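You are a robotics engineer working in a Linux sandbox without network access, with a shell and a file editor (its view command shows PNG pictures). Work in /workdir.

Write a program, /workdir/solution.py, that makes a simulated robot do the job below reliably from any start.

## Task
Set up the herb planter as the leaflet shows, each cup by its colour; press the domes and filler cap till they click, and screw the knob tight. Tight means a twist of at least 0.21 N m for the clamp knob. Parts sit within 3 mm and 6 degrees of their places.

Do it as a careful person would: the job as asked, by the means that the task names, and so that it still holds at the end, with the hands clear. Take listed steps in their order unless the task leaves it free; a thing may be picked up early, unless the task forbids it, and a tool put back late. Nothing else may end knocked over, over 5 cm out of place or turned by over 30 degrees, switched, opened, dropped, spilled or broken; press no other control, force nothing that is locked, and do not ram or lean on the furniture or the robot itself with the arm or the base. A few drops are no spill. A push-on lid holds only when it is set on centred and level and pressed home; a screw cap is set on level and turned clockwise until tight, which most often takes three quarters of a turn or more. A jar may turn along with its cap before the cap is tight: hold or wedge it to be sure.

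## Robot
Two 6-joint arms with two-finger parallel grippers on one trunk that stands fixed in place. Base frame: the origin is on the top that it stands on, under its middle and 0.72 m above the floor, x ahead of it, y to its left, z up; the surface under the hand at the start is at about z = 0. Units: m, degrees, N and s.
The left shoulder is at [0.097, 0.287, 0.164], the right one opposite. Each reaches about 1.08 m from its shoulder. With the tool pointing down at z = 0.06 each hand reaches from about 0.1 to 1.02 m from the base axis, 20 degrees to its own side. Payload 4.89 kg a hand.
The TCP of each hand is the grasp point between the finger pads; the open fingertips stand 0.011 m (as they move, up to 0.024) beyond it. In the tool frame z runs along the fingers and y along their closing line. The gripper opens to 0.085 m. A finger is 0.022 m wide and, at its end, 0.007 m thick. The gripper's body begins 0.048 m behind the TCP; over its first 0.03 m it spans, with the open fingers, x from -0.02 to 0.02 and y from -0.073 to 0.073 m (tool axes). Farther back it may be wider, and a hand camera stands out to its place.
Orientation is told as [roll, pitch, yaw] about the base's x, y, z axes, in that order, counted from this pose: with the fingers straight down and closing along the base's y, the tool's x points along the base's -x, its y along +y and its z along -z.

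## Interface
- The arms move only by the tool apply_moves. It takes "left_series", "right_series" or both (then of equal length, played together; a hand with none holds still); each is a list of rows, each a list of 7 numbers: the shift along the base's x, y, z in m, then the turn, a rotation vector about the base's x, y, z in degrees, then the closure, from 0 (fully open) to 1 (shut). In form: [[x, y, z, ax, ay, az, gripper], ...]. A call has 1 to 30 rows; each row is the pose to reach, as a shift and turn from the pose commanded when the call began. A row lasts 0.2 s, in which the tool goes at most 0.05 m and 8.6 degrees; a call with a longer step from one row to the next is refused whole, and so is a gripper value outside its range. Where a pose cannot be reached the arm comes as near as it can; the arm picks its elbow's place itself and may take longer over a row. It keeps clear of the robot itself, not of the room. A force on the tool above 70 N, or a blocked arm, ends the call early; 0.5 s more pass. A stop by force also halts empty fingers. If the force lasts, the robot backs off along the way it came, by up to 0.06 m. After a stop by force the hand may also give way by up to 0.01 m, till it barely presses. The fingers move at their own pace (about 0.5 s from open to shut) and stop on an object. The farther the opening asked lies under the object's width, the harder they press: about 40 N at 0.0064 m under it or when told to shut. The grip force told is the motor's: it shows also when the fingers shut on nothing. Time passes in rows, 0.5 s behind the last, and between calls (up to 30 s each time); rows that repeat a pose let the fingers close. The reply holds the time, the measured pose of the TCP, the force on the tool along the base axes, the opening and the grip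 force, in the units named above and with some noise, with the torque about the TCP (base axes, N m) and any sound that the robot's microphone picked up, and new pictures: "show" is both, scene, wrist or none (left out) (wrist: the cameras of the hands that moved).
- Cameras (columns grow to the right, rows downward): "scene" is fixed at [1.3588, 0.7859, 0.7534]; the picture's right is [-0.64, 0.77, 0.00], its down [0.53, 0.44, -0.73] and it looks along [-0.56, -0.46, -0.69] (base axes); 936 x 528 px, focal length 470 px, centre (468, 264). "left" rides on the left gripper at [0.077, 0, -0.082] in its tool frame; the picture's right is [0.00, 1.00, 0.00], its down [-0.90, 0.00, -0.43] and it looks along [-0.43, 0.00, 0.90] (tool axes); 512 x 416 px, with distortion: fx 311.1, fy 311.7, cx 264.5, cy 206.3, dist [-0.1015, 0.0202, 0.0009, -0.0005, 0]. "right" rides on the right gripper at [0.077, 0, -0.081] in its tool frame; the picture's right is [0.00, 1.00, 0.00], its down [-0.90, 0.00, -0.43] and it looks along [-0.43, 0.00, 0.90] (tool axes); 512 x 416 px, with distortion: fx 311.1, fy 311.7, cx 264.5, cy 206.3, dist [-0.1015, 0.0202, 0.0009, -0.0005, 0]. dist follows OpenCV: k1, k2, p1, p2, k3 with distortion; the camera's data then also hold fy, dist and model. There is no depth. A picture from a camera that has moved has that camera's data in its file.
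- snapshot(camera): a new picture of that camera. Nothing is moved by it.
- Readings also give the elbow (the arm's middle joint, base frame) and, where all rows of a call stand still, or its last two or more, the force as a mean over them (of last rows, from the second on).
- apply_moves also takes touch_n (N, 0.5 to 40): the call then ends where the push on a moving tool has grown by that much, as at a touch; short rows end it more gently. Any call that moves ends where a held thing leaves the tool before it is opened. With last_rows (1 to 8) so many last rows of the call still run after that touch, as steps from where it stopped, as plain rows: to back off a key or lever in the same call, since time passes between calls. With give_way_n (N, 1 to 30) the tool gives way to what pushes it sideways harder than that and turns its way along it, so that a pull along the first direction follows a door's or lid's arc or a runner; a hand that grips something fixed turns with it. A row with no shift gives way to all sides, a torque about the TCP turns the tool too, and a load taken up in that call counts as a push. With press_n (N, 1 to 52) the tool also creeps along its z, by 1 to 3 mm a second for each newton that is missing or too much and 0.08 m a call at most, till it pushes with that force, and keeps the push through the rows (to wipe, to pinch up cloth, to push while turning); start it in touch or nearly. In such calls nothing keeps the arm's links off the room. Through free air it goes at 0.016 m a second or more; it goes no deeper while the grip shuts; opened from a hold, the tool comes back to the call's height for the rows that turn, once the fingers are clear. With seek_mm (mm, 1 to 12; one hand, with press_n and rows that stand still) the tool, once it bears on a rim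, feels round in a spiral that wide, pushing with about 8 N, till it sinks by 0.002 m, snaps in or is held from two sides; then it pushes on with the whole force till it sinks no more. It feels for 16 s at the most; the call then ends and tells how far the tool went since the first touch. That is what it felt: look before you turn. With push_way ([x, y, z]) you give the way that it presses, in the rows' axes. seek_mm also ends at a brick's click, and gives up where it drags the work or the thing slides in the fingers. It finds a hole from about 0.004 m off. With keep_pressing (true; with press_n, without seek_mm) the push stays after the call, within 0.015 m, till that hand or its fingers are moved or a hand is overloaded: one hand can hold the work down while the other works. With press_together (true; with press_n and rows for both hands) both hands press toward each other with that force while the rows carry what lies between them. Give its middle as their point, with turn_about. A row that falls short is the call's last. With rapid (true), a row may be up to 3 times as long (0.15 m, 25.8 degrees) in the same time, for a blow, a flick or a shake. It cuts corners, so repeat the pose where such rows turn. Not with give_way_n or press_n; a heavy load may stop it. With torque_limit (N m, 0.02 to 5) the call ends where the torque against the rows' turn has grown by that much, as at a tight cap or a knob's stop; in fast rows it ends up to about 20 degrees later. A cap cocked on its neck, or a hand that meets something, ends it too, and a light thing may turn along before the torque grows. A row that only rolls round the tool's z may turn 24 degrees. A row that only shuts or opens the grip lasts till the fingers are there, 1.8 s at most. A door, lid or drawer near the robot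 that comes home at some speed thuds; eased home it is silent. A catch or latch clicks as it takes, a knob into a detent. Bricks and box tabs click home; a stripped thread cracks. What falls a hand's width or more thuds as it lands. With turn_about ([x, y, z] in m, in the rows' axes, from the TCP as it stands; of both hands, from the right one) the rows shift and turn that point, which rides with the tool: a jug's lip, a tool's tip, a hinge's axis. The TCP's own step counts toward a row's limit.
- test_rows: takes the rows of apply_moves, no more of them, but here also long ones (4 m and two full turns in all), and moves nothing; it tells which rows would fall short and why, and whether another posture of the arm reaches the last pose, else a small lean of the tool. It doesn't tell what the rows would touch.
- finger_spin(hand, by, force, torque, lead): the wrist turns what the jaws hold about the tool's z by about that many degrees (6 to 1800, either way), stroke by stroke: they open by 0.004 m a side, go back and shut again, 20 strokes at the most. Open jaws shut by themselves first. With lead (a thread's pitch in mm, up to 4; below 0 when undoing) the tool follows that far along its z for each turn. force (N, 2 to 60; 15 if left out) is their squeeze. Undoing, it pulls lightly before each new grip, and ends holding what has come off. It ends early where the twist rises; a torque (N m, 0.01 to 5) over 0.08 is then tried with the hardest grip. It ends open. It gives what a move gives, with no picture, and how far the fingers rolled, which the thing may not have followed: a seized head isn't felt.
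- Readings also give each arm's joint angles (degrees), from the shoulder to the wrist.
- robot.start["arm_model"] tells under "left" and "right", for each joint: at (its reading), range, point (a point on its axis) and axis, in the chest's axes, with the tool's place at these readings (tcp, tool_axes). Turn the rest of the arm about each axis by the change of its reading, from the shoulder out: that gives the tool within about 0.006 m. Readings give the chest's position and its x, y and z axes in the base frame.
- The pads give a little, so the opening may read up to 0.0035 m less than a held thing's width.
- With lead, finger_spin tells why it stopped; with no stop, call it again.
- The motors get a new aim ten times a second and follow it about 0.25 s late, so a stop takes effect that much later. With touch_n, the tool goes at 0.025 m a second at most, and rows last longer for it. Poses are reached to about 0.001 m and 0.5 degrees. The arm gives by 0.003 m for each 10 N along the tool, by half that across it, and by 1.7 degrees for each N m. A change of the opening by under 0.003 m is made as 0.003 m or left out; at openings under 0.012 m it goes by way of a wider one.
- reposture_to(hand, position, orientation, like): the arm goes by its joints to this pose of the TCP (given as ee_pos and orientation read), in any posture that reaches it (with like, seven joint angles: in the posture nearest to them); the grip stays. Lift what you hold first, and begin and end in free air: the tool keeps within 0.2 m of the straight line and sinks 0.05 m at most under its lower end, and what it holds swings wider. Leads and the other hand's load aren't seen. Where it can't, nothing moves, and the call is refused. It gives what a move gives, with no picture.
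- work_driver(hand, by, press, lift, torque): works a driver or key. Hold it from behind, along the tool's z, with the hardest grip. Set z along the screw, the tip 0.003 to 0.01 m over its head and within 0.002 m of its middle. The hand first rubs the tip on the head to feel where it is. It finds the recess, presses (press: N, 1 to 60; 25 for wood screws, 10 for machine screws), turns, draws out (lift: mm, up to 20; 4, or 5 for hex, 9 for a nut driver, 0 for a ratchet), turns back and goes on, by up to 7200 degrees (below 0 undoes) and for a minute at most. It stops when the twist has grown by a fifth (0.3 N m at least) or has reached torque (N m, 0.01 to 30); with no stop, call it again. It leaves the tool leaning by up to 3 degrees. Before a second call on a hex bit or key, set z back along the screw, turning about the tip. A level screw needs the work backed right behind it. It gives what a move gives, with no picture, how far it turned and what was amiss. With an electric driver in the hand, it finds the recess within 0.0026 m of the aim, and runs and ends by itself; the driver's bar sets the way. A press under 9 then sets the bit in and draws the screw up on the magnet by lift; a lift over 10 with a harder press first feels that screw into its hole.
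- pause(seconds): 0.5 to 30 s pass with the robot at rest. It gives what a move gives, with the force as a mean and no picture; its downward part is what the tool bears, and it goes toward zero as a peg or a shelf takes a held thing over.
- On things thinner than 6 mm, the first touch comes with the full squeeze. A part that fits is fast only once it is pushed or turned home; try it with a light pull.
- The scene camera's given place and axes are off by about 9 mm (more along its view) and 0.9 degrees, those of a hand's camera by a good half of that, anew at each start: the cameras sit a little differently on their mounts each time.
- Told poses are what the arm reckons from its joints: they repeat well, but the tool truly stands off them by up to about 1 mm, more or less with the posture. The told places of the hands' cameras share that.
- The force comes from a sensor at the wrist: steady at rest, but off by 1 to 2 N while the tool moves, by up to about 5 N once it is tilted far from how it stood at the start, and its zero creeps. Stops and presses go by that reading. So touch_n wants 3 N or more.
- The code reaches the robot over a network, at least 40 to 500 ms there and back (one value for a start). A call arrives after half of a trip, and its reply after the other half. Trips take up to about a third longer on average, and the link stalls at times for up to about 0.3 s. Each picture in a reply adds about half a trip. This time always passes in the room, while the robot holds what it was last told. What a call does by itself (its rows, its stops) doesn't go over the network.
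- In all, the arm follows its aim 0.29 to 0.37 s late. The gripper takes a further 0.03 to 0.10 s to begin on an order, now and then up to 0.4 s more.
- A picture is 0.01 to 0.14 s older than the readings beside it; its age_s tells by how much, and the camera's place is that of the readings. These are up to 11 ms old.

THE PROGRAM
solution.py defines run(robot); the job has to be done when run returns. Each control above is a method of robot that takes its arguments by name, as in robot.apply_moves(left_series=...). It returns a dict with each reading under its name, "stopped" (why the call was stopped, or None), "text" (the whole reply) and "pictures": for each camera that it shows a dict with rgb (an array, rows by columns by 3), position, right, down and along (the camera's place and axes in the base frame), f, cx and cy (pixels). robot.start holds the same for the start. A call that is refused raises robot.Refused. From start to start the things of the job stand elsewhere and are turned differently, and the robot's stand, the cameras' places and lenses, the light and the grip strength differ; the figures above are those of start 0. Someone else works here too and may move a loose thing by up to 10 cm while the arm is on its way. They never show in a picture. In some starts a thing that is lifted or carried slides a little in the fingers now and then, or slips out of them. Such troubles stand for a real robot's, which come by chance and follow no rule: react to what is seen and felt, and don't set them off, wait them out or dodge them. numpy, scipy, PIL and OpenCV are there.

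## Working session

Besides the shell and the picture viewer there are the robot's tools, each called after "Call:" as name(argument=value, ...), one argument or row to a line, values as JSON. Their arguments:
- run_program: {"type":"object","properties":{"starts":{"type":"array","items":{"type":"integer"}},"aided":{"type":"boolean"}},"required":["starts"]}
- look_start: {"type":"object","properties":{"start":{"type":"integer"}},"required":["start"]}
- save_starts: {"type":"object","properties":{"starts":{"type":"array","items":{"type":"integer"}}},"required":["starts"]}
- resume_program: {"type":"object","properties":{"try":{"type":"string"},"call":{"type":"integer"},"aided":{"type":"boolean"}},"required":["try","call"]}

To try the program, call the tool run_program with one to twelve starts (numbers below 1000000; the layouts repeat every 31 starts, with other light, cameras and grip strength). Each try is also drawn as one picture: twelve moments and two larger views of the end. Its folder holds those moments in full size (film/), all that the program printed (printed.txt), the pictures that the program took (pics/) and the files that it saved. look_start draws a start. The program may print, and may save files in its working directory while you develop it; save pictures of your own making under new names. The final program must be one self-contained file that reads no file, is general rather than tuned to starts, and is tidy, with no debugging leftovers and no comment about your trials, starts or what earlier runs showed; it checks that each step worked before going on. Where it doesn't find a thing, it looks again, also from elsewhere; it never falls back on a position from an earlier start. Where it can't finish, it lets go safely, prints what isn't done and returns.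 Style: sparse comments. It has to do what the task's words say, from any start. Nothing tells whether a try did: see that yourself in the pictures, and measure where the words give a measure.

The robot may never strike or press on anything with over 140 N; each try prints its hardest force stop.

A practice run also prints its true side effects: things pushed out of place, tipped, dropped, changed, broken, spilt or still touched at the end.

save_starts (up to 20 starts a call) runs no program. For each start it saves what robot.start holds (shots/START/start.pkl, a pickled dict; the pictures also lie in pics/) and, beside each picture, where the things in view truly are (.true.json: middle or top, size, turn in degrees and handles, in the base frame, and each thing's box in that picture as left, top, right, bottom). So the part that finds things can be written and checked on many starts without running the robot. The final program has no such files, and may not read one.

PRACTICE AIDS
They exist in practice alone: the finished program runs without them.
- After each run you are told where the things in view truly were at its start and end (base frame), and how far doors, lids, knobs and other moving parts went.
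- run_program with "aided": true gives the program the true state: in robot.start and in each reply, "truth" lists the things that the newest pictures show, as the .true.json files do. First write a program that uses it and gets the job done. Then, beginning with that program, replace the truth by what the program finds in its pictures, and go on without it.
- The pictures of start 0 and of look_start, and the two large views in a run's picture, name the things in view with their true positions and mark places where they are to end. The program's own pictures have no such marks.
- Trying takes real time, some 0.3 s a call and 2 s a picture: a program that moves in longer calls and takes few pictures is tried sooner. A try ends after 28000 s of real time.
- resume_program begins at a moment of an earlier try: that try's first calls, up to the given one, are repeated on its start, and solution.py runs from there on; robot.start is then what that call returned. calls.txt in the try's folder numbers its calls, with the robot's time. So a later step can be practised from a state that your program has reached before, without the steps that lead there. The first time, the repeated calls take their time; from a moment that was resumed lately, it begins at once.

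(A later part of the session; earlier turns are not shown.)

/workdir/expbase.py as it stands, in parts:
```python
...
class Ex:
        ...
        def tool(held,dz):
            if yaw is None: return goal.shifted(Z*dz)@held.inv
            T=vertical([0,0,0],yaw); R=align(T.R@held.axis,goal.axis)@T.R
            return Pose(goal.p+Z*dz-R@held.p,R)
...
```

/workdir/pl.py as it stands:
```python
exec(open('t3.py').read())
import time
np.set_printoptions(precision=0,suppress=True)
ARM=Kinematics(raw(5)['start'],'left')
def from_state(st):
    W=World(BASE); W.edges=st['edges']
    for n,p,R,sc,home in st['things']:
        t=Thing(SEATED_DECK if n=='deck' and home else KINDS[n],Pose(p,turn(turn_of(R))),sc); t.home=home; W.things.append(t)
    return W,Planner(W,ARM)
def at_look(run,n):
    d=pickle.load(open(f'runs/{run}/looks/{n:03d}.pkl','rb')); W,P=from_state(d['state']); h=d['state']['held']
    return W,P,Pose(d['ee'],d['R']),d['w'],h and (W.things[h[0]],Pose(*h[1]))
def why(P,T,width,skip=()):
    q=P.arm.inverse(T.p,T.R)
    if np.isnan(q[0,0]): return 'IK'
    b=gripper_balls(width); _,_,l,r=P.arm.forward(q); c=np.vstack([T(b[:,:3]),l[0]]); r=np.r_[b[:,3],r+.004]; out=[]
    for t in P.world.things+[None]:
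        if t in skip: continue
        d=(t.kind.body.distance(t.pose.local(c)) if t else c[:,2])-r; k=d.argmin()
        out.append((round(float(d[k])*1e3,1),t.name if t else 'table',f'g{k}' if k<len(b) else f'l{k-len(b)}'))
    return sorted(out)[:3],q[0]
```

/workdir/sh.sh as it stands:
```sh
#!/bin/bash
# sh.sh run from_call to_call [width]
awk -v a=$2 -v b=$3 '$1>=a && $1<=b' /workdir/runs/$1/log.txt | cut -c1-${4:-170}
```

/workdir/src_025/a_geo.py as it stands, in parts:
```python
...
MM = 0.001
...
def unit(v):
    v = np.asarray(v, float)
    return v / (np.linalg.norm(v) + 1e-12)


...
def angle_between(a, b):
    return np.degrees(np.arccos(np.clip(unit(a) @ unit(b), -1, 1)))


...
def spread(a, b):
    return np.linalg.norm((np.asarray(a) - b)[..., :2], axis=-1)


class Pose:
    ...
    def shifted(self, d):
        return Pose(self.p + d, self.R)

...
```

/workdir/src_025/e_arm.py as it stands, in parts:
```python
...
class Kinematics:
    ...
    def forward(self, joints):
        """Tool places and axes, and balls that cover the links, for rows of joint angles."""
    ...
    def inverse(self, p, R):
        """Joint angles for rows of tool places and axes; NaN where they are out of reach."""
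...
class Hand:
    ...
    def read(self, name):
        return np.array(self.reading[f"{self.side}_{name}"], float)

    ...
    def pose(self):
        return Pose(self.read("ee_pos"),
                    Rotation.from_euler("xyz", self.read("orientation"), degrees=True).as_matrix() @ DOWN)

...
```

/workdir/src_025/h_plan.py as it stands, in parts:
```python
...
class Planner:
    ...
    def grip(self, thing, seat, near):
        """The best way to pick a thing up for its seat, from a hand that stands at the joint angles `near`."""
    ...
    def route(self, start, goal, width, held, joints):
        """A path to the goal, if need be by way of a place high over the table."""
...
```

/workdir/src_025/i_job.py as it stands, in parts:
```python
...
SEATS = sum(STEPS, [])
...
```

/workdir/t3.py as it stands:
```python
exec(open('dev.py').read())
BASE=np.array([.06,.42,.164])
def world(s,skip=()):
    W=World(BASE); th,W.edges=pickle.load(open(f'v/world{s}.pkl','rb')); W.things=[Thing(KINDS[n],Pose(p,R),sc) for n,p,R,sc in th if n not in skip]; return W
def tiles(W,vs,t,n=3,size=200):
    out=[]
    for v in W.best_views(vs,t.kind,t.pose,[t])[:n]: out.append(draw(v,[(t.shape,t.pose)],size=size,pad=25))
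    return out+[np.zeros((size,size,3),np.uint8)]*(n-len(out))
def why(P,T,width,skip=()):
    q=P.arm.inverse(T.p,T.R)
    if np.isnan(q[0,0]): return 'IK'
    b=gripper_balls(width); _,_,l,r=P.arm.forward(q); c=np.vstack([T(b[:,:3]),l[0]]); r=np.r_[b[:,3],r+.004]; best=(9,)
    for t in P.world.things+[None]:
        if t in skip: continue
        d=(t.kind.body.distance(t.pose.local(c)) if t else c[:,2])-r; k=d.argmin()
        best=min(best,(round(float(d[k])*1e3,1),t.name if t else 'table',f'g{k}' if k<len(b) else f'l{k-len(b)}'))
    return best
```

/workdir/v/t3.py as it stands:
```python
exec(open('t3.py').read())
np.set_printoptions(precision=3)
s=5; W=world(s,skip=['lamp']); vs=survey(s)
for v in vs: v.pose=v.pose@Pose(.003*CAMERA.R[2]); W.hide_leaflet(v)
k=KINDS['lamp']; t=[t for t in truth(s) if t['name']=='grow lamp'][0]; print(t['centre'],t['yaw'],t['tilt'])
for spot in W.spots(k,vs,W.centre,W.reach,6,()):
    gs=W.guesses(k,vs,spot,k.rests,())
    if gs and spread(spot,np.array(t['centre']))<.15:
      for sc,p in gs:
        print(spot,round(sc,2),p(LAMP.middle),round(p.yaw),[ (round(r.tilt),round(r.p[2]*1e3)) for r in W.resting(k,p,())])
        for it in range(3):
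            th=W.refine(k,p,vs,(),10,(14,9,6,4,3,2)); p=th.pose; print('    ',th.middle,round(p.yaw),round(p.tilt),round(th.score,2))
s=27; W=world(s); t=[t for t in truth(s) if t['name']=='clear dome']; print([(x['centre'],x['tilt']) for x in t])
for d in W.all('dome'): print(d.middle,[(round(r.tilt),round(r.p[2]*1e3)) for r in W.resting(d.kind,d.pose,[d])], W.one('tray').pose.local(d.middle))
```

```bash
cd /workdir && cat src/i_job.py
```

```text
# ---------------------------------------------------------------- the job

STEPS = [[Seat("pump", "tank", at(*PUMP_SEAT), 11, drop=3, peek=(0, 0, 80), feel=5)],
         [Seat("deck", "tank", at(0, 0, DECK_SEAT), 10, peek=(0, 0, 116), feel=8)],
         [Seat(colour, "deck", at(*hole, DECK_THICK - 40.3), 40.3, 16, 4) for colour, hole in CUP_HOLES.items()],
         [Seat("pellet", colour, at(0, 0, 6.5), 50, 46, 12) for colour in CUP_HOLES],
         [Seat("dome", colour, at(0, 0, 49.5), 20, 8, clicks=True) for colour in CUP_HOLES],
         [Seat("stick", "deck", at(*STICK_HOLE, DECK_THICK - 49.7), 49.7, 53, 8),
          Seat("cap", "deck", at(*FILLER_HOLE, DECK_THICK - 9.4), 9.4, 8, 1.5, clicks=True)],
         [Seat("post", "tank", at(*SOCKET), 40, drop=25, peek=(34, -34, 55), feel=4)],
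         [Seat("lamp", "post", at(0, 0, 170), 30, drop=5, peek=(0, -45, 20))],
         [Seat("knob", "post", at(0, 0, 188), 12, drop=7.4, peek=(0, 0, 48))]]
SEATS = sum(STEPS, [])
# Bearing and radius from the shoulder, the hand's spin and its outward lean.
SURVEY = [(10, 0.58, 0, 0), (28, 0.67, 10, 6), (12, 0.76, 55, 0), (20, 0.82, 165, -30), (8, 0.86, 155, -25),
          (4, 0.70, 160, 15), (-14, 0.76, 105, 0), (-18, 0.58, 150, 20), (-45, 0.62, 120, 0), (-72, 0.45, 60, -10),
          (-52, 0.38, -20, -15), (-26, 0.50, 0, -15), (-12, 0.58, -70, -10), (-2, 0.78, -10, 0)]
PECKS = np.vstack([0 * X, circle(1.3, 0, n=5)[[0, 2, 4, 1, 3]], circle(2.5, 0, n=7)[[0, 3, 6, 2, 5, 1, 4]]])
LADEN_POST = at(*SOCKET) @ Pose(0.02 * Z, turn(0.72 * X)) @ Pose(-0.02 * Z)
TOUCH, THREAD, TIGHT, TIGHT_ENOUGH = 5, 1.5, 0.265, 0.235


class Mishap(Exception):
    """A step went wrong in a way that another try may mend."""


class NoWay(Mishap):
    """The arm finds no free way to do a step."""


class Slip(Mishap):
    """The held thing has left the fingers."""


class Astray(Mishap):
    """The planter may not be where it was."""


class Job:
    def __init__(self, robot):
        self.robot, self.hand = robot, Hand(robot, "left")
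        self.world = World(self.hand.arm.base)
        self.planner = Planner(self.world, self.hand.arm)
        self.mount = self.grey = self.leaflet_place = None
        self.held = self.grip = self.part = self.tries = None
        self.detours = itertools.cycle(np.array([(6, -0.03, -25, 0), (-6, -0.02, 15, 0), (0, 0, 0, 0)]))

    # ------------------------------------------------------------ moving

    @property
    def span(self):
        return self.grip.width if self.held else self.hand.aperture

    def move(self, poses, touch=None, **options):
        """Plays poses; tells whether a touch ended them, and raises if anything else did."""
        stopped = self.hand.follow(poses, **options, **({"touch_n": touch} if touch else {}))
        if stopped: note("stopped", stopped[:110] if "as much as was asked" not in stopped else "touch")  # dev
        self.check_grip(stopped)
        if stopped and "blocked" in stopped:
            self.planner.blocked.append(self.hand.joints)
        if stopped and not (touch and "as much as was asked" in stopped):
            raise Astray("the hand was stopped")
        return bool(stopped)

    def check_grip(self, stopped=None):
        if self.held and ("left the tool" in (stopped or "") or not self.hand.holds(self.grip.width)):
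            (thing, hold), self.held = self.held, None
            thing.pose, thing.score = self.hand.pose @ hold, 0
            raise Slip(f"the {thing.name} slipped out")

    def line(self, goal, step=0.02, rest=0, touch=None):
        return self.move(between(self.hand.pose, goal, step) + [goal] * rest, touch)

    def settle(self, goal, points=(0, 0, 0), within=0.4 * MM):
        """Corrects the pose till points that ride with the tool are where they should be."""
        for _ in range(4):
            self.line(goal, rest=1)
            here = self.hand.pose
            if spread(here(points), goal(points)).max() < within and np.linalg.norm(turn_of(here.R @ goal.R.T)) < 0.5:
                break

    def travel(self, goal):
        poses = self.planner.route(self.hand.pose, goal, self.span, self.held, self.hand.joints)
        if poses is None:
            raise NoWay()
        self.move(poses + [goal])

    # ------------------------------------------------------------ looking

    def picture(self):
        view = View(self.robot.snapshot(camera="left")["pictures"]["left"], self.mount, self.grey)
        view.cover(fingers(self.hand.width).silhouette(view, self.hand.pose), 4)
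        if self.held:
            self.check_hold(view)
            view.cover(self.held[0].shape.silhouette(view, self.held[0].pose), 3)
        return view

    def look(self):
        view = self.picture()
        self.world.hide_leaflet(view)
        return view

    def go_to_see(self, point, distance, views=(), near=None, eyes=()):
        eyes = [view.pose.p for view in views] + list(eyes)
        near = self.hand.joints if near is None else near
        for share in (1, 1.2, 0.85, 1.45):
            pose = self.planner.viewpoint(point, share * distance, self.span, near, eyes, self.held)
            with contextlib.suppress(NoWay):
                if pose:
                    return self.travel(pose)
        raise NoWay()

    def look_round(self, point, distance, count):
        views = []
        for _ in range(count):
            self.go_to_see(point, distance, views)
            views.append(self.look())
        return views

    def survey(self):
        """Clears the right arm away, looks over the whole table, calibrates the camera and finds everything."""
        hand, right, world = self.hand, Hand(self.robot, "right"), self.world
        self.line(Pose([*hand.pose.p[:2], 0.36], hand.pose.R), 0.04)
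        raised = right.pose.shifted(0.05 * Z)
        right.follow(between(right.pose, raised) + between(raised, Pose(right.arm.base + [0.29, 0.02, 0.24], DOWN)))
        shots = []
        for goal in (self.planner.aloft(*place) for place in SURVEY):
            ends = hand.joints, hand.arm.inverse(goal.p, goal.R)[0]
            p, R, _, _ = hand.arm.forward(np.linspace(*ends, int(len(between(hand.pose, goal)) * 1.15) + 2))
            self.move([Pose(*pose) for pose in zip(p[1:], R[1:])] + [goal])
            shots.append((self.robot.snapshot(camera="left")["pictures"]["left"], hand.pose))

        def seen():
            views = [View(picture, self.mount, self.grey) for picture, _ in shots]
            for view, (_, pose) in zip(views, shots):
                view.cover(fingers(FULL_OPENING).silhouette(view, pose), 4 if self.mount else 30)
            return views

        self.mount = calibrate(seen())
        self.grey = table_grey(seen())
        views = seen()
        world.map_table(views)
        world.complete(views, ["tank", "tray"])
        correction = Pose(world.height_error(views) * CAMERA.R[2])
        self.mount = self.mount @ correction
        for view in views:
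            view.pose = view.pose @ correction
        world.things = [world.refine(thing.kind, thing.pose, views, [thing]) for thing in world.things]
        world.complete(views, KINDS)
        if not world.all("leaflet"):
            self.look_for("leaflet")
        for leaflet in world.all("leaflet"):
            if leaflet.score < 0.45:
                self.see_leaflet(leaflet)
        note("mount", self.mount.p / MM, [(t.name, round(float(t.score), 2)) for t in world.things if t.score < 0.5], len(world.things))  # dev

    def look_for(self, name, around=None):
        """Searches for a missing thing: first about a place, then over the whole table."""
        world, kind, views = self.world, KINDS[name], []
        if around is not None:
            point = with_height(around[:2], world.ground(around[:2]))
            views = self.look_round(point, 0.4, 3)
            found = world.search(kind, views, point, 0.3)
            note("look_for", name, [(t.middle, t.score) for t in found])  # dev
            if found and found[0].score > 0.42:
                world.things += found
                return
        for goal in (self.planner.aloft(*place) for place in SURVEY + next(self.detours)):
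            if self.planner.room(goal.p, goal.R, self.hand.aperture) > 0.01:
                self.travel(goal)
                views.append(self.look())
        self.check_large(views, with_height(world.centre, 0), 1)
        for thing in world.loose():
            if not world.track(thing, views) or thing.score < 0.5 and thing.name == name:
                world.things.remove(thing)
        world.complete(views, KINDS)

    def check_large(self, views, point, radius):
        """Follows the planter and the post, should they have been moved."""
        for thing in [self.world.anchor()] + [t for t in self.world.all("post") if not t.home]:
            if thing and thing.shape.distance(thing.pose.local(point)) < radius and self.world.well_seen(thing, views):
                self.world.track(thing, views)

    def check_planter(self, view):
        if self.part.failures < 2 and self.world.planter_astray(view):
            raise Astray("the planter isn't where it was")

    def find_planter(self):
        world = self.world
        views = self.look_round(world.anchor().middle, 0.42, 2)
        parts = world.anchor(), world.one("tank")
        if not any(world.track(part, views) and world.fix_planter(views) for part in parts):
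            raise Mishap("the planter isn't to be seen")

    def check_around(self, point):
        """Finds anew whatever lies about a place."""
        views = self.look_round(point, 0.36, 3)
        self.check_large(views, point, 0.25)
        for thing in self.world.loose():
            if spread(thing.middle, point) < 0.18 and self.world.well_seen(thing, views):
                self.world.track(thing, views)

    # ------------------------------------------------------------ picking up

    def choose(self, seat):
        """The loose part of this kind that lies at the seat or else nearest to the arm."""
        def candidates():
            return [thing for thing in self.world.loose() if thing.name == seat.part]

        for lost in [thing for thing in candidates() if thing.score == 0]:
            self.world.things.remove(lost)
            self.look_for(lost.name, lost.middle)
        if not (candidates() and self.world.one("tank")):
            self.look_for(seat.part)
        if not (candidates() and self.world.one("tank")):
            raise Mishap(f"the {seat.part} or the tank isn't to be seen")
        goal = self.planner.goal(seat)
        return min(candidates(), key=lambda thing: (spread(thing.middle, goal.p) > 0.04,
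                                                    spread(thing.middle, self.world.base) + thing.failures))

    def sight(self, thing, views):
        """Takes another picture of a thing and fits it anew; returns the pictures that still hold."""
        before, views = thing.middle, views[-2:] + [self.look()]
        if not self.world.track(thing, views):
            thing.score = 0
            raise Mishap(f"the {thing.name} is gone")
        note("sight", thing.name, (thing.middle - before) / MM, f"tilt {thing.pose.tilt:.0f} score {thing.score:.2f}")  # dev
        return views if np.linalg.norm(thing.middle - before) < 0.012 else views[-1:]

    def approach(self, thing, seat):
        """Brings the hand over a thing, which is seen from two sides on the way; returns how to grip it."""
        hand, planner = self.hand, self.planner
        grip = planner.grip(thing, seat, hand.joints)
        hand.aim_at(FULL_OPENING)
        if grip and thing.perched:
            self.travel(grip.hover)
            thing.perched = grip.direct = False
            return grip
        hint = (hand.arm.inverse(grip.hover.p, grip.hover.R)[0], [grip.hover(CAMERA.p)]) if grip else ()
        self.go_to_see(thing.middle, 0.3, (), *hint)
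        views = self.sight(thing, [])
        self.check_large(views, thing.middle, 0.2)
        for _ in range(4):
            self.check_planter(views[-1])
            if not planner.can_do(thing, seat):
                raise NoWay()
            grip = planner.grip(thing, seat, hand.joints)
            if len(views) > 1 and len(between(hand.pose, grip.hover, 0.0075)) < 5:
                if thing.score > 0.42 or thing.failures > 1:
                    return grip
                break
            hand.aim_at(max(grip.opening, 0.06))
            thing.missed.append(grip.tool.R)  # It stays a miss unless the hand gets there.
            self.travel(grip.hover)
            thing.missed.pop()
            views = self.sight(thing, views)
        self.check_around(thing.middle)
        raise Mishap(f"the {thing.name} can't be made out")

    def pick(self, thing, seat):
        hand, grip = self.hand, self.approach(thing, seat)
        hand.aim_at(grip.opening)
        self.settle(grip.hover, within=0.8 * MM)
        if self.line(grip.tool, 0.01, touch=TOUCH) and np.linalg.norm(hand.pose.p - grip.tool.p) > 0.004:
            self.line(grip.hover, 0.012)
            thing.missed.append(grip.tool.R)
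            self.check_around(thing.middle)
            raise Astray(f"something is in the way of the {thing.name}")
        if np.linalg.norm(hand.pose.p - grip.tool.p) > 0.0012:
            self.line(grip.tool, rest=1, touch=TOUCH)
        hand.open_to(grip.width - 0.004 if thing.shape.clear else 0)
        note("grip", thing.name, f"tilt {angle_between(grip.tool.axis, -Z):.0f} direct {grip.direct} w {hand.width / MM:.1f}/{grip.width / MM:.1f}", (hand.pose.p - grip.tool.p) / MM, hand.read("force"), hand.read("gripper_force"))  # dev
        if not (hand.holds(grip.width) and -0.006 < hand.width - grip.width < 0.002):
            thing.missed.append(grip.tool.R)
            if not hand.holds(0.004) and thing.score < 0.6:
                self.world.mirages.append(Thing(thing.kind, thing.pose))
                thing.score = 0
            raise Mishap(f"the {thing.name} isn't gripped well")
        slid = hand.pose.local(grip.tool.p) * [1, 0, 1]
        self.grip, self.held = grip, (thing, Pose(slid) @ grip.tool.inv @ thing.kind.plain(thing.pose))
        thing.missed.clear()
        headroom = self.planner.room(hand.pose.p + 2 * LIFT * Z, hand.pose.R, grip.width, [thing])[0]
        if self.lift((2 if thing.name == "post" and headroom > 0 else 1) * LIFT * Z):
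            raise Mishap(f"the {thing.name} is stuck")

    def lift(self, way):
        """Lifts the held thing; where it turns out to be fast in the planter, it is let go. Tells whether it was."""
        start, thing, tank = self.hand.pose, self.held[0], self.world.one("tank")
        near = tank.shape.distance(tank.pose.local(with_height(start.p[:2], 0.03))) < 0.02
        push = self.hand.read("force")[2]
        if near and push > 2:  # Easing the push would otherwise be felt as a pull.
            self.line(start.shifted(0.4 * MM * push * Z), rest=1)
        stuck = self.line(start.shifted(way), 0.012, touch=4 if near else None)
< truncated lines 296-380 >

    def lower(self, seat):
        """Lowers the held part into its seat; where it meets the rim, it is lifted and tried a little to the side."""
        hand, tool, height = self.hand, self.aimed(seat), seat.depth + 0.003
        corners = self.held[0].shape.corners
        for offset in PECKS:
            self.settle(tool.shifted(offset + height * Z), self.held[1](corners[corners[:, 2] < 0.002]))
            top = hand.pose
            depths = np.r_[np.arange(1, 25) * MM, np.arange(0.027, 0.08, 0.003)]
            self.move([top.shifted(-depth * Z) for depth in depths[depths < height + 0.003]], touch=3.5)
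            left = self.height_left(seat)
            note("down", seat.part, f"left {left / MM:.1f}", ((hand.pose @ self.held[1]).p - self.planner.goal(seat).p)[:2] / MM, hand.read("force"), hand.read("moment") * 100, hand.read("gripper_force"))  # dev
            if seat.feel and left > seat.depth - 0.003 and not offset.any():
                self.check_grip(hand.follow([hand.pose] * 2, press_n=seat.feel, seek_mm=4))
                left = self.height_left(seat)
                note("seek", f"left {left / MM:.1f}", ((hand.pose @ self.held[1]).p - self.planner.goal(seat).p)[:2] / MM, hand.read("force"), hand.read("moment") * 100, hand.said)  # dev
            if left < seat.drop + 0.003 or hand.clicked or self.held[0].shape.clear:
                return
            height = left + 0.004
            self.line(hand.pose.shifted(0.004 * Z))
        raise Mishap(f"the {seat.part} doesn't go in")

    def press_home(self, thing, seat):
        """Presses on top of a part with the shut fingers till it clicks; one that sits too high isn't forced."""
        hand, top = self.hand, thing.shape.corners[:, 2].max()
        tool = self.planner.placing(thing, Pose((top + fingertip(0)) * Z, DOWN).inv, 0, seat, hand.joints, -0.002)
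        if tool is None:
            raise NoWay()
        hand.open_to(0)
        self.travel(tool.shifted(0.035 * Z))
        self.settle(tool.shifted(0.028 * Z), within=0.8 * MM)
        met = self.line(hand.pose.shifted(-0.033 * Z), 0.002, touch=4)
        high = hand.pose.p[2] - tool.p[2]
        note("top", f"left {(hand.pose.p - tool.p) / MM}", hand.read("force"))  # dev
        for force in (30, 42, 52):
            if met and high < 0.0045 and not hand.clicked:
                self.move([hand.pose] * 8, press_n=force)
                note("press", force, f"left {(hand.pose.p - tool.p) / MM}", hand.said, hand.read("force"))  # dev
        self.line(hand.pose.shifted(0.04 * Z), 0.01)
        hand.aim_at(FULL_OPENING)
        if not hand.clicked:
            thing.pose, thing.perched, thing.score = thing.pose.shifted(max(high, 0) * Z), met, float(met)
            raise Mishap(f"the {thing.name} doesn't click")

    def twist(self, zero, **options):
        """Turns the knob clockwise in small steps till it is tight; returns the largest twist that was felt."""
        hand, twists = self.hand, [0]
        while max(twists) < TIGHT and len(twists) < 25 and sum(twists) < 10 * TIGHT:
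            hand.follow([hand.pose.turned(-0.7 * Z, hand.pose(self.held[1].p))] * 3, **options)
            twists.append(hand.read("moment")[2] - zero)
        note("twist", options, np.array(twists) * 100, hand.read("force"), hand.said)  # dev
        return max(twists)

    def screw(self):
        """Spins the knob down its thread and twists it tight; one that jams early is taken off again."""
        hand, turned, twist = self.hand, 0, 0
        for _ in range(9):
            reply = hand.call("finger_spin", hand="left", by=540, force=20, torque=0.145, lead=THREAD)
            turned, zero = turned + reply["fingers rolled"], hand.read("moment")[2]
            hand.open_to(0)
            note("spin", turned, f"left {self.height_left(SEATS[-1]) / MM:.1f} q {hand.joints[5]:.0f} w {hand.width / MM:.1f}", hand.read("moment") * 100, hand.read("force"), reply["stopped"])  # dev
            self.check_grip()
            twist = self.twist(zero) if reply["stopped"] else 0
            if TIGHT / 2 < twist < TIGHT:  # Pressing down keeps the planter from turning along.
                twist = max(twist, self.twist(zero, press_n=25))
            if twist > TIGHT_ENOUGH or turned > 3500:
                break
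        if twist < TIGHT_ENOUGH or turned < 1500:
            self.unscrew()
            raise Mishap("the knob doesn't run on its thread")

    def unscrew(self):
        for _ in range(2):
            reply = self.hand.call("finger_spin", hand="left", by=-1500, force=20, torque=2 * TIGHT, lead=-THREAD)
            note("undo", self.hand.said, self.hand.width, self.hand.read("gripper_force"), f"left {self.height_left(SEATS[-1]) / MM:.1f}")  # dev
            if reply["stopped"]:
                break
        self.hand.open_to(0)

    def shows_seated(self, thing, seat, views):
        """Whether the pictures show a part on its seat; it is then taken to be there."""
        goal, before = self.planner.goal(seat), thing.pose
        thing.pose = Pose(goal.p, max((goal.R @ spin for spin in thing.kind.spins),
                                      key=lambda R: np.trace(R.T @ before.R)))
        pose, score = self.world.refit(thing, views, [1.5, 1.5, 1.5, 2, 2, 2 * bool(thing.kind.period)])
        distance, angle = apart(thing.kind, pose, thing.pose)
        note("confirm", thing.name, (pose(thing.shape.middle) - thing.middle) / MM, f"tilt {pose.tilt:.1f} yaw {wrap(pose.yaw - thing.pose.yaw):.1f} {score:.2f}")  # dev
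        thing.pose, needed = before, 0.3 if thing.name in ("pellet", "lamp") or len(views) > 1 else 0.45
        return score > needed and distance < (0.008 if "post" in (seat.part, seat.host) else 0.003) and angle < 6

    def see_seated(self, thing, seat):
        views = [self.picture()]
        if not self.shows_seated(thing, seat, views):
            self.hand.aim_at(FULL_OPENING)
            views = self.look_round(thing.middle, 0.26, 2)
            self.world.fix_host(seat, views)
            if not self.shows_seated(thing, seat, views):
                thing.score *= self.world.track(thing, views)
                raise Mishap(f"the {thing.name} isn't on its seat")

    def confirm(self, thing, seat):
        """Checks that a part has stayed on its seat, and presses it home if it has to click."""
        if not (thing.shape.clear or seat.clicks and self.hand.clicked):
            self.see_seated(thing, seat)
        thing.pose = self.planner.goal(seat)
        if seat.clicks and not self.hand.clicked:
            self.press_home(thing, seat)
        thing.home = True
        if thing.name == "deck":
            thing.kind = SEATED_DECK
        if thing.name == "lamp":  # Its weight tips the post to the end of its play.
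            self.world.one("post").pose = self.world.one("tank").pose @ LADEN_POST
            thing.pose = self.planner.goal(seat)

    # ------------------------------------------------------------ the leaflet

    def shift_leaflet(self, leaflet, goal):
        """Pinches the leaflet's top edge and carries it, just off the table, to a pose."""
        hand = self.hand
        self.see_leaflet(leaflet)
        grip = self.planner.leaflet_grip(leaflet, goal)
        if grip is None:
            raise Mishap("the leaflet is out of reach")
        hand.aim_at(0.035)
        self.travel(leaflet.pose @ grip @ Pose(-LIFT * Z))
        if self.line(leaflet.pose @ grip, 0.01, touch=3):
            raise Mishap("the leaflet isn't where it was seen")
        hand.open_to(0)
        note("leaflet grip", hand.width, hand.read("force"), hand.read("moment"))  # dev
        if hand.width > 0.001:
            motion = goal @ leaflet.pose.inv
            start = hand.pose
            end, up = motion @ start, 0.006 * Z
            self.move(between(start, start.shifted(up)) + between(start.shifted(up), end.shifted(up), 0.008))
            note("leaflet carried", hand.width, hand.read("force"), hand.read("moment"))  # dev
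            self.line(end, rest=1)
            leaflet.pose = goal
        hand.open_to(0.035)
        self.line(hand.pose @ Pose(-LIFT * Z), 0.012)
        self.see_leaflet(leaflet)

    def see_leaflet(self, leaflet):
        views = []
        self.hand.aim_at(FULL_OPENING)
        for _ in range(2):
            self.go_to_see(leaflet.pose([0, 0.03, 0.14]), 0.38, views)
            views.append(self.picture())
        before = leaflet.pose  # dev
        found = self.world.track(leaflet, views)
        note("leaflet", found, (leaflet.pose.p - before.p) / MM, leaflet.pose.yaw - before.yaw, leaflet.score)  # dev

    def move_leaflet(self, leaflet, goals):
        """Brings the leaflet to the first goal in reach; where it stands too near the shoulder, that may brush it."""
        planner, self.leaflet_place = self.planner, self.leaflet_place or leaflet.pose
        for margin, goal in itertools.product((0, -0.008, -0.016), goals):
            planner.leaflet_margin = margin
            if planner.leaflet_grip(leaflet, goal):
                note("move_leaflet", margin, leaflet.pose.local(goal.p) / MM)  # dev
                self.shift_leaflet(leaflet, goal)
                planner.leaflet_margin = 0
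                return
        planner.leaflet_margin = -0.008

    def restore_leaflet(self):
        leaflet, place = self.world.one("leaflet"), self.leaflet_place
        for limit in (0.03, 0.039, 0.042) if place else ():
            distance, angle = apart(leaflet.kind, leaflet.pose, place)
            note("restore", f"{distance / MM:.0f} {angle:.1f}")  # dev
            if distance < limit and angle < 12:
                return
            ways = [0 * X] + [far * unit(d) for far in (0.012, 0.024) for d in (Y, Y + X, X, Y - X)]
            goals = [place @ Pose(way) for way in ways]
            self.move_leaflet(leaflet, [goal for goal in goals if self.planner.leaflet_fits(leaflet, goal)])

    # ------------------------------------------------------------ the steps

    def make_way(self, seat):
        """Moves away the leaflet or the loose part that bars the part to come next, or else that part itself."""
        seats = {other.part: other for other in SEATS[::-1] + [seat]}
        obstacle = self.planner.obstacle(self.part, seat)
        note("make_way", obstacle and obstacle.name)  # dev
        if obstacle and obstacle.name == "leaflet":
            jobs = [(thing, seats[thing.name]) for thing in self.world.loose()]
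            self.move_leaflet(obstacle, self.planner.leaflet_goals(obstacle, jobs))
        elif obstacle:
            self.pick(obstacle, seats[obstacle.name])
            self.set_aside()
        elif not self.planner.grip(self.part, seat, self.hand.joints):
            self.nudge(self.part)

    def nudge(self, thing):
        """Pushes a thing that can't be gripped where it lies to freer ground."""
        sweep = self.planner.sweep(thing)
        if sweep is None:
            raise NoWay()
        start, way = sweep
        self.hand.aim_at(0.001)
        self.travel(start @ Pose(-HOVER * Z))
        if not self.line(start, 0.005, touch=TOUCH):
            self.line(start.shifted(way), 0.004, touch=TOUCH)
            thing.pose = thing.pose.shifted(0.9 * (self.hand.pose.p - start.p) * [1, 1, 0])
        note("nudge", thing.name, way / MM, (self.hand.pose.p - start.p) / MM, angle_between(start.axis, -Z))  # dev
        self.line(self.hand.pose.shifted(-0.1 * way) @ Pose(-LIFT * Z), 0.012)

    def back_off(self):
        """Lifts the hand out of whatever it has met."""
        if not self.held and self.hand.read("gripper_force") > 1:
            self.hand.open_to(min(self.hand.width + 0.016, FULL_OPENING))
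        here = self.hand.pose
        ways = [0.05 * Z, -0.05 * here.axis] if self.held else [-0.05 * here.axis, 0.05 * Z]
        for way in ways:
            if not np.isnan(self.hand.arm.inverse(here.p + way, here.R)).any():
                return self.lift(way) if self.held else self.line(here.shifted(way), 0.012)

    def attempt(self, action, *arguments):
        """Runs an action; returns the mishap that ended it, if one did."""
        try:
            action(*arguments)
        except Exception as mishap:  # Also a refused call or a fit that breaks down: the next try starts afresh.
            note("MISHAP", action.__name__, type(mishap).__name__, mishap, "" if isinstance(mishap, Mishap) else traceback.format_exc())  # dev
            return mishap
        return None

    def advance(self, seat, early):
        """Takes a part one move on: to its seat or, if it is too early or the hold is poor, to a better place."""
        if not self.held:
            self.part, self.tries = self.choose(seat), 0
            self.pick(self.part, seat)
        self.tries += 1
        if self.held[0] is self.part and self.grip.direct and self.tries <= 3 and not early:
            self.insert(seat)
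        else:
            self.set_aside()

    def do(self, seat, early=False):
        """Brings one part home or, early, within easy reach; tells whether that worked."""
        self.part = None
        for _ in range(4 if early else 9):
            if early and not self.held and self.planner.handy(seat):
                return True
            mishap = self.attempt(self.advance, seat, early)
            if self.part and self.part.home:
                return True
            if mishap:
                if self.part:
                    self.part.failures += 1
                self.attempt(self.back_off)
                if isinstance(mishap, Astray):
                    self.attempt(self.find_planter)
                if isinstance(mishap, NoWay) and self.part and not self.held:
                    self.attempt(self.make_way, seat)
        self.let_go()
        return False

    def let_go(self):
        for _ in range(3):
            if self.held:
                self.attempt(self.set_aside)
        if self.held:
            self.attempt(self.line, self.hand.pose.shifted(-self.hand.pose.p[2] * Z), 0.005, 0, TOUCH)
            self.attempt(self.release)

    def finish(self):
        """Puts the leaflet back and lifts the hand clear."""
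        for _ in range(3):
            if not self.attempt(self.restore_leaflet):
                break
            self.attempt(self.back_off)
        self.attempt(self.travel, self.planner.aloft(-15, 0.5))


def run(robot):
    job, left = Job(robot), list(SEATS)
    if job.attempt(job.survey) and job.attempt(job.survey):
        return print("Nothing is done: the table can't be made out.")
    for step in STEPS:
        if step[0].part == "post":
            for seat in SEATS[:-3:-1]:
                job.do(seat, early=True)
        for seat in 2 * step:
            if seat in left and job.do(seat):
                left.remove(seat)
        if set(step) & set(left):
            break
    job.finish()
    print("Not done: " + ", ".join(seat.part for seat in left) if left else "Done.")
```

```bash
cd /workdir && cat > v/b2.py <<'EOF'
exec(open('pl.py').read())
W,P,T,w,held=at_look('025_start347',356)
d=[t for t in W.things if t.name=='dome' and not t.home][0]
p0=d.pose; u=unit((d.middle-ARM.base)*[1,1,0])
for lim in (12,3):
  ARM.limits[2,0]=lim
  for s in range(0,70,5):
    d.pose=p0.shifted(-s*MM*u)
    g=P.grip(d,SEATS[13],np.zeros(6))
    if g: print(lim,s,round(spread(d.middle,ARM.base),3),round(g.cost),g.direct,round(angle_between(g.tool.axis,-Z)),ARM.inverse(g.tool.p,g.tool.R)); break
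EOF
python v/b2.py; sed -n 296,382p src/i_job.py; grep -n "dome" src/c_parts.py
```

```text
12 10 1.077 189 False 45 [[-17.  85.  15. 144.  78. 168.]]
3 10 1.077 189 False 45 [[-17.  85.  15. 144.  78. 168.]]
        if stuck:
            self.line(start)
            self.release()
        return stuck

    def check_hold(self, view):
        (thing, hold), tool = self.held, self.hand.pose
        found = in_fingers(view, thing.kind, tool, tool @ hold, tool(self.grip.tool.local(self.grip.point)))
        thing.pose, thing.score, self.held = found.pose, found.score, (thing, tool.inv @ found.pose)

    # ------------------------------------------------------------ putting down

    def release(self):
        if self.held:
            (thing, hold), self.held = self.held, None
            thing.pose = self.hand.pose @ hold
        self.hand.open_to(self.grip.width + 0.009)
        here = self.hand.pose
        ways = [0.06 * unit(Z - share * here.axis) for share in (9, 1, 0)]
        rooms = [self.planner.room(here.p + way, here.R, self.hand.aperture)[0] for way in ways]
        self.line(here.shifted(ways[int(np.argmax(np.minimum(rooms, 0.002)))]), 0.012)

    def set_aside(self):
        """Sets the held thing down where it can be taken better."""
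        (thing, hold), grip = self.held, self.grip
        tool = self.planner.resting_place(thing, hold, grip.width, self.hand.pose, self.hand.joints, grip.seat)
        tool = tool or grip.tool
        self.travel(tool.shifted(LIFT * Z))
        self.check_planter(self.picture())
        if angle_between(self.held[1].axis, hold.axis) > 12:
            raise Mishap(f"the {thing.name} has swung in the fingers")
        goal, here = tool @ hold, self.hand.pose
        R = align(thing.pose.axis, goal.axis) @ here.R
        tool = Pose(goal.p - R @ self.held[1].p, R)
        self.line(tool.shifted(0.03 * Z))
        self.line(tool.shifted(-tool.p[2] * Z), 0.003, touch=TOUCH - 1)
        note("aside", thing.name, goal.p / MM, f"tilt {goal.tilt:.0f} tool {angle_between(tool.axis, -Z):.0f}", (self.hand.pose.p - tool.p) / MM)  # dev
        self.release()

    def aimed(self, seat):
        """The tool pose nearest to the present one that has the held part on its seat."""
        (thing, hold), goal = self.held, self.planner.goal(seat)
        now = self.hand.pose @ hold
        if thing.kind.period:
            R = max((goal.R @ spin for spin in thing.kind.spins), key=lambda R: np.trace(R.T @ now.R))
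        else:
            R = align(now.axis, goal.axis) @ now.R
        return Pose(goal.p, R) @ hold.inv

    def height_left(self, seat):
        return (self.hand.pose @ self.held[1]).p[2] - self.planner.goal(seat).p[2]

    def aim(self, seat):
        """Fits the held part and what takes it in one picture; tells whether that is where it was."""
        thing, hold = self.held
        found = self.world.fix_host(seat, [self.picture()])
        if angle_between(self.held[1].axis, hold.axis) > 8 or np.linalg.norm(self.held[1].p - hold.p) > 0.008:
            self.grip.direct = angle_between(self.held[1].axis, -Z) < seat.pitch + 10
            raise (Mishap if found else Astray)(f"the {thing.name} has slid in the fingers")
        if thing.score < 0.3 and not thing.shape.clear and thing.failures < 3:
            self.grip.direct = False
            raise (Mishap if found else Astray)(f"the {thing.name} can't be made out in the fingers")
        return found

    def insert(self, seat):
        thing, hold = self.held
        tool = self.planner.placing(thing, hold, self.grip.width, seat, self.hand.joints, -0.002)
        if tool is None:
            return self.set_aside()
        self.travel(tool.shifted(seat.depth * Z + self.planner.goal(seat).R @ seat.peek))
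        if not self.aim(seat):
            raise Astray("the planter isn't where it was")
        self.hand.sounds.clear()
        with contextlib.suppress(Slip):
            self.line(self.aimed(seat).shifted((seat.depth + 0.022) * Z))
            self.line(self.aimed(seat).shifted((seat.depth + 0.007) * Z), 0.005, rest=1, touch=TOUCH)
            if thing.name != "post":
                self.aim(seat)
            self.lower(seat)
            if thing.name == "knob":
                self.screw()
                thing.home = True
        self.release()
        if thing.name != "knob":
            self.confirm(thing, seat)

    def lower(self, seat):
113:    Kind("dome", DOME, "glass", (0, 90, 180), count=4, grips=[((0, 0, 15), 42.8, 10, None)], doubt=0.12)]}
```

```bash
cd /workdir && ./sh.sh 025_start343 395 440 | cut -c1-220
```

```text
395 729s nudge dome [15.5 58.   0. ] [15.5 58.1 -0.1] 20.00000000031485
398 734s track dome 0.08 [(array([-11.1,  -0.1,  -0. ]), 180, 0.61)]
398 734s sight dome [-11.1  -0.1  -0. ] tilt 180 score 0.61
400 737s sight dome [-0.6 -0.4  0. ] tilt 180 score 0.62
403 744s grip dome tilt 45 direct False w 41.6/42.8 [-0.2 -0.5  0.4] [2.3 0.5 1.9] 11.1
404 746s resting [264, 261, 147]
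406 753s hold dome [-0.3  0.  -0.2] 0.36
408 757s stopped touch
408 757s aside dome [600.3 846.2  21.2] tilt 90 tool 46 [0.1 0.3 0.7]
412 764s sight dome [-1.8 -4.9 -1.7] tilt 90 score 0.62
413 768s HARD hardest press of base, trunk or arm so far: 33 N
413 768s stopped stopped in row 12 (left hand): the arm was blocked (forearm on something outside); the commanded pose is now t
413 768s MISHAP advance Astray the hand was stopped 
419 780s anchor deck [ 0.   0.  -0.1] -0.00 0.80
421 786s sight dome [ 0.1 -0.3  1. ] tilt 90 score 0.67
422 790s HARD hardest press of base, trunk or arm so far: 39 N
422 790s stopped stopped in row 12 (left hand): the arm was blocked (forearm on something outside); the commanded pose is now t
422 790s MISHAP advance Astray the hand was stopped 
428 802s anchor deck [ 0.  -0.  -0.1] 0.00 0.78
430 809s sight dome [ 2.1 -2.  -0. ] tilt 0 score 0.56
432 812s sight dome [ 0.3 -0.1  0. ] tilt 0 score 0.68
436 820s grip dome tilt 7 direct True w 41.6/42.8 [-0.2 -0.1 -0. ] [1.2 1.  0.6] 14.7
439 826s hold dome [0.1 0.  0.1] 0.49
439 826s anchor deck [ 1.  -0.4 -0.2] 0.04 0.86
439 826s host yellow [ 0.  -0.1 -0. ] -0.00 0.63
```

```bash
cd /workdir && grep -n -E "^ *(41[2-4]|42[1-3])\b" runs/025_start343/calls.txt | cut -c1-600; ls runs/025_start343/looks | sed -n 1,400p | tr '\n' ' ' | grep -o "4[0-2][0-9].pkl" | tr '\n' ' '; cat devrun.py
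```

```text
412:412 764.0 s snapshot
413:413 768.1 s apply_moves
414:414 769.8 s apply_moves
421:421 786.3 s snapshot
422:422 789.6 s apply_moves
423:423 791.4 s apply_moves
400.pkl 406.pkl 412.pkl 417.pkl 419.pkl 421.pkl 426.pkl 428.pkl 

import os, pickle, sys, time, traceback
np.set_printoptions(precision=1, suppress=True, linewidth=200)
JOB, LOG = None, open("log.txt", "a")
class Counted:
    def __init__(self, robot, n=0): self._r, self.n, self.t, self.last = robot, n, 0, None
    def __getattr__(self, name):
        f = getattr(self._r, name)
        if name in ("start", "Refused") or not callable(f): return f
        def g(**k):
            r = f(**k); self.n += 1; self.t = r.get("time_s", self.t)
            if name == "snapshot": self.last = r["pictures"][k["camera"]]
            if name == "snapshot" and JOB:
                os.makedirs("looks", exist_ok=True)
                pickle.dump(dict(pic=self.last, ee=JOB.hand.pose.p, R=JOB.hand.pose.R, w=JOB.hand.width, state=state(JOB)), open(f"looks/{self.n:03d}.pkl", "wb"))
            heard = [l for l in r.get("text", "").splitlines() if l.startswith("heard")]
            if heard: note(*heard)
            hard = [l for l in r.get("text", "").splitlines() if l.startswith("hardest")]
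            if hard and hard != self.__dict__.get("hard"): self.hard = hard; note("HARD", *hard)
            return r
        return g
def note(*a):
    print(f"{JOB.robot.n} {JOB.robot.t:.0f}s" if JOB else "", *a, flush=True, file=LOG)
Hand.said = property(lambda self: " ".join(line for line in self.reading["text"].splitlines() if not line.startswith(("left", "right", "chest", "time_s"))))
def pr(p): return p and (p.p, p.R)
def state(j):
    return dict(n=j.robot.n, mount=pr(j.mount), grey=j.grey, edges=j.world.edges, leaf=pr(j.leaflet_place), closure=j.hand.closure,
                things=[(t.name, t.pose.p, t.pose.R, t.score, t.home) for t in j.world.things], held=j.held and (j.world.things.index(j.held[0]), pr(j.held[1])))
def restore(j, s):
    j.mount, j.grey, j.world.edges, j.leaflet_place, j.hand.closure = Pose(*s["mount"]), s["grey"], s["edges"], s["leaf"] and Pose(*s["leaf"]), s["closure"]
    j.world.things = []
    for n, p, R, sc, home in s["things"]:
        t = Thing(SEATED_DECK if n == "deck" and home else KINDS[n], Pose(p, turn(turn_of(R))), sc); t.home = home; j.world.things.append(t)
real_run, real_init, real_do, real_survey = run, Job.__init__, Job.do, Job.survey
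RESUME = None
ONLY = None
INJECT = {}
real_lower, real_aimed = Job.lower, Job.aimed
def injected(self, seat):
    rng = np.random.default_rng(self.robot.n); size = INJECT.get(seat.part, 0) if self.tries == 1 else 0
    off = size * MM * about_z(rng.uniform(0, 360)) @ X; yaw = rng.choice([0, 0.15, -0.3]) * (seat.part == "deck" and size > 0)
    if size: note("inject", off / MM, yaw)
    self.aimed = lambda s: Pose(real_aimed(self, s).p + off, about_z(yaw) @ real_aimed(self, s).R)
    try: real_lower(self, seat)
    finally: del self.aimed
Job.lower = injected
def run(robot):
    global RESUME
    if robot.start.get("time_s", 0) > 1:
        RESUME = pickle.load(open(open("/workdir/resume.txt").read().strip(), "rb"))
        robot.start.setdefault("arm_model", pickle.load(open("/workdir/arm_model.pkl", "rb")))
    def init(self, r):
        global JOB
        real_init(self, r); JOB = self
    def do(self, seat, early=False):
        k = SEATS.index(seat)
        if RESUME and k < RESUME["k"] or ONLY and k not in ONLY: return True
        pickle.dump(dict(state(self), k=k), open(f"state{k}{'e' * early}.pkl", "wb")); note("==== STEP", 15.5 if early else k, seat.part, f"cpu {time.process_time():.0f}")
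        return real_do(self, seat, early)
    Job.__init__, Job.do = init, do
    if RESUME: Job.survey = lambda self: restore(self, RESUME)
    try:
        real_run(Counted(robot, RESUME["n"] if RESUME else 0))
    except Exception:
        traceback.print_exc(file=LOG); print("CRASH")
    note("END", f"cpu {time.process_time():.0f}")
```

```bash
cd /workdir && cat > v/b3.py <<'EOF'
exec(open('pl.py').read())
for n in (412,421):
    W,P,T,w,held=at_look('025_start343',n)
    for t in W.things:
        if not t.home or t.name=='tank': print(t.name,t.pose.p*1e3,round(t.pose.yaw),round(t.pose.tilt),round(t.score,2))
    d=[t for t in W.things if t.name=='dome' and not t.home and t.pose.p[1]>0.75][0]
    q=ARM.inverse(T.p,T.R)[0]
    g=P.grip(d,SEATS[12],q)
    print('here',T.p*1e3,q,'hover',g.hover.p*1e3,why(P,g.hover,0.06,[d]))
    poses=P.route(T,g.hover,0.06,None,q)
    for k,ps in enumerate(poses):
        r=why(P,ps,0.06); _,_,l,rad=ARM.forward(r[1])
        print(k+1,ps.p*1e3,r, 'elbow',l[0,22]*1e3,'wrist',l[0,32]*1e3)
    print(W.edges)
EOF
python v/b3.py; python lk.py 1 3 025_start343:412,417,419,421,426,428
```

```text
tank [512. 400.   0.] 44 0 0.85
tray [820. 544.   0.] 45 0 0.82
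leaflet [416. 565.   0.] 41 0 0.73
stand [364. 113.   0.] 46 0 0.67
lamp [368.  82.   7.] 46 0 0.81
post [444. 159.   8.] 47 0 0.76
stick [918. 467.  14.] 135 94 0.84
cap [968. 557.   8.] 0 0 0.75
knob [696. 627.   8.] 0 0 0.85
dome [662. 863.  -0.] -180 0 0.44
dome [600. 847.  22.] -120 90 0.36
here [614. 837. 215.] [-47.  37.  57.  80.  92.  32.] hover [664. 876. 113.] ([(58.3, 'dome', 'g59'), (61.4, 'leaflet', 'l49'), (92.4, 'table', 'g19')], array([-49.,  43.,  63., 100.,  86.,  34.]))
1 [614. 837. 200.] ([(74.9, 'leaflet', 'g70'), (102.8, 'table', 'l0'), (130.0, 'blue', 'l6')], array([-47.,  37.,  59.,  82.,  92.,  32.])) elbow [233. 609. 503.] wrist [497. 896. 459.]
2 [614. 837. 180.] ([(74.9, 'leaflet', 'g70'), (102.8, 'table', 'l0'), (110.9, 'dome', 'g19')], array([-47.,  38.,  62.,  84.,  92.,  32.])) elbow [235. 611. 501.] wrist [497. 896. 439.]
3 [630. 850. 160.] ([(81.7, 'leaflet', 'l6'), (96.8, 'dome', 'g21'), (100.1, 'dome', 'g19')], array([-48.,  39.,  62.,  89.,  90.,  33.])) elbow [241. 620. 492.] wrist [500. 905. 418.]
4 [647. 863. 140.] ([(77.4, 'leaflet', 'l6'), (82.1, 'dome', 'g19'), (82.3, 'dome', 'g58')], array([-48.,  41.,  62.,  94.,  88.,  33.])) elbow [247. 629. 483.] wrist [502. 913. 395.]
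5 [664. 876. 120.] ([(65.2, 'dome', 'g59'), (66.6, 'leaflet', 'l49'), (69.3, 'dome', 'g56')], array([-49.,  43.,  62.,  99.,  86.,  34.])) elbow [252. 637. 474.] wrist [502. 921. 371.]
6 [664. 876. 113.] ([(58.3, 'dome', 'g59'), (61.4, 'leaflet', 'l49'), (62.3, 'dome', 'g56')], array([-49.,  43.,  63., 100.,  86.,  34.])) elbow [253. 639. 473.] wrist [502. 921. 363.]
[[ 1. -1. -0.]
 [-1.  0. -0.]
 [ 1. -0. -1.]
 [-1. -0. -0.]
 [-1. -0. -0.]
 [-0. -1. -0.]
 [-0. -1. -0.]
 [ 1. -1. -0.]
 [-1.  1. -1.]
 [ 0.  1. -1.]
 [ 1.  1. -1.]
 [-1. -1. -0.]
 [-1. -1. -0.]
 [-0.  1. -1.]
 [-0.  1. -1.]]
tank [512. 400.   0.] 44 0 0.85
tray [820. 544.   0.] 45 0 0.82
leaflet [416. 565.   0.] 41 0 0.73
stand [364. 113.   0.] 46 0 0.67
lamp [368.  82.   7.] 46 0 0.81
post [444. 159.   8.] 47 0 0.76
stick [918. 467.  14.] 135 94 0.84
cap [968. 557.   8.] 0 0 0.75
knob [696. 627.   8.] 0 0 0.85
dome [662. 863.  -0.] -180 0 0.44
dome [599. 842.  20.] 1 90 0.62
here [611. 832. 213.] [-47.  36.  59.  80.  92.  32.] hover [664. 876. 113.] ([(61.4, 'leaflet', 'l49'), (62.1, 'dome', 'g59'), (92.4, 'table', 'g19')], array([-49.,  43.,  63., 100.,  86.,  34.]))
1 [611. 832. 200.] ([(70.2, 'leaflet', 'g70'), (102.8, 'table', 'l0'), (130.8, 'blue', 'l6')], array([-47.,  36.,  60.,  82.,  92.,  32.])) elbow [232. 605. 506.] wrist [496. 891. 459.]
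2 [611. 832. 180.] ([(70.2, 'leaflet', 'g70'), (102.8, 'table', 'l0'), (112.5, 'dome', 'g19')], array([-47.,  37.,  63.,  85.,  92.,  32.])) elbow [233. 607. 504.] wrist [496. 891. 439.]
3 [629. 846. 160.] ([(82.7, 'leaflet', 'l6'), (98.1, 'dome', 'g21'), (100.0, 'dome', 'g19')], array([-48.,  39.,  62.,  89.,  90.,  33.])) elbow [240. 618. 494.] wrist [499. 902. 418.]
4 [646. 861. 140.] ([(78.0, 'leaflet', 'l6'), (82.0, 'dome', 'g19'), (84.1, 'dome', 'g58')], array([-48.,  41.,  62.,  94.,  88.,  33.])) elbow [246. 628. 484.] wrist [501. 912. 395.]
5 [664. 876. 120.] ([(66.6, 'leaflet', 'l49'), (68.8, 'dome', 'g59'), (69.3, 'dome', 'g56')], array([-49.,  43.,  62.,  99.,  86.,  34.])) elbow [252. 637. 474.] wrist [502. 921. 371.]
6 [664. 876. 113.] ([(61.4, 'leaflet', 'l49'), (62.1, 'dome', 'g59'), (62.3, 'dome', 'g56')], array([-49.,  43.,  63., 100.,  86.,  34.])) elbow [253. 639. 473.] wrist [502. 921. 363.]
[[ 1. -1. -0.]
 [-1.  0. -0.]
 [ 1. -0. -1.]
 [-1. -0. -0.]
 [-1. -0. -0.]
 [-0. -1. -0.]
 [-0. -1. -0.]
 [ 1. -1. -0.]
 [-1.  1. -1.]
 [ 0.  1. -1.]
 [ 1.  1. -1.]
 [-1. -1. -0.]
 [-1. -1. -0.]
 [-0.  1. -1.]
 [-0.  1. -1.]]
```

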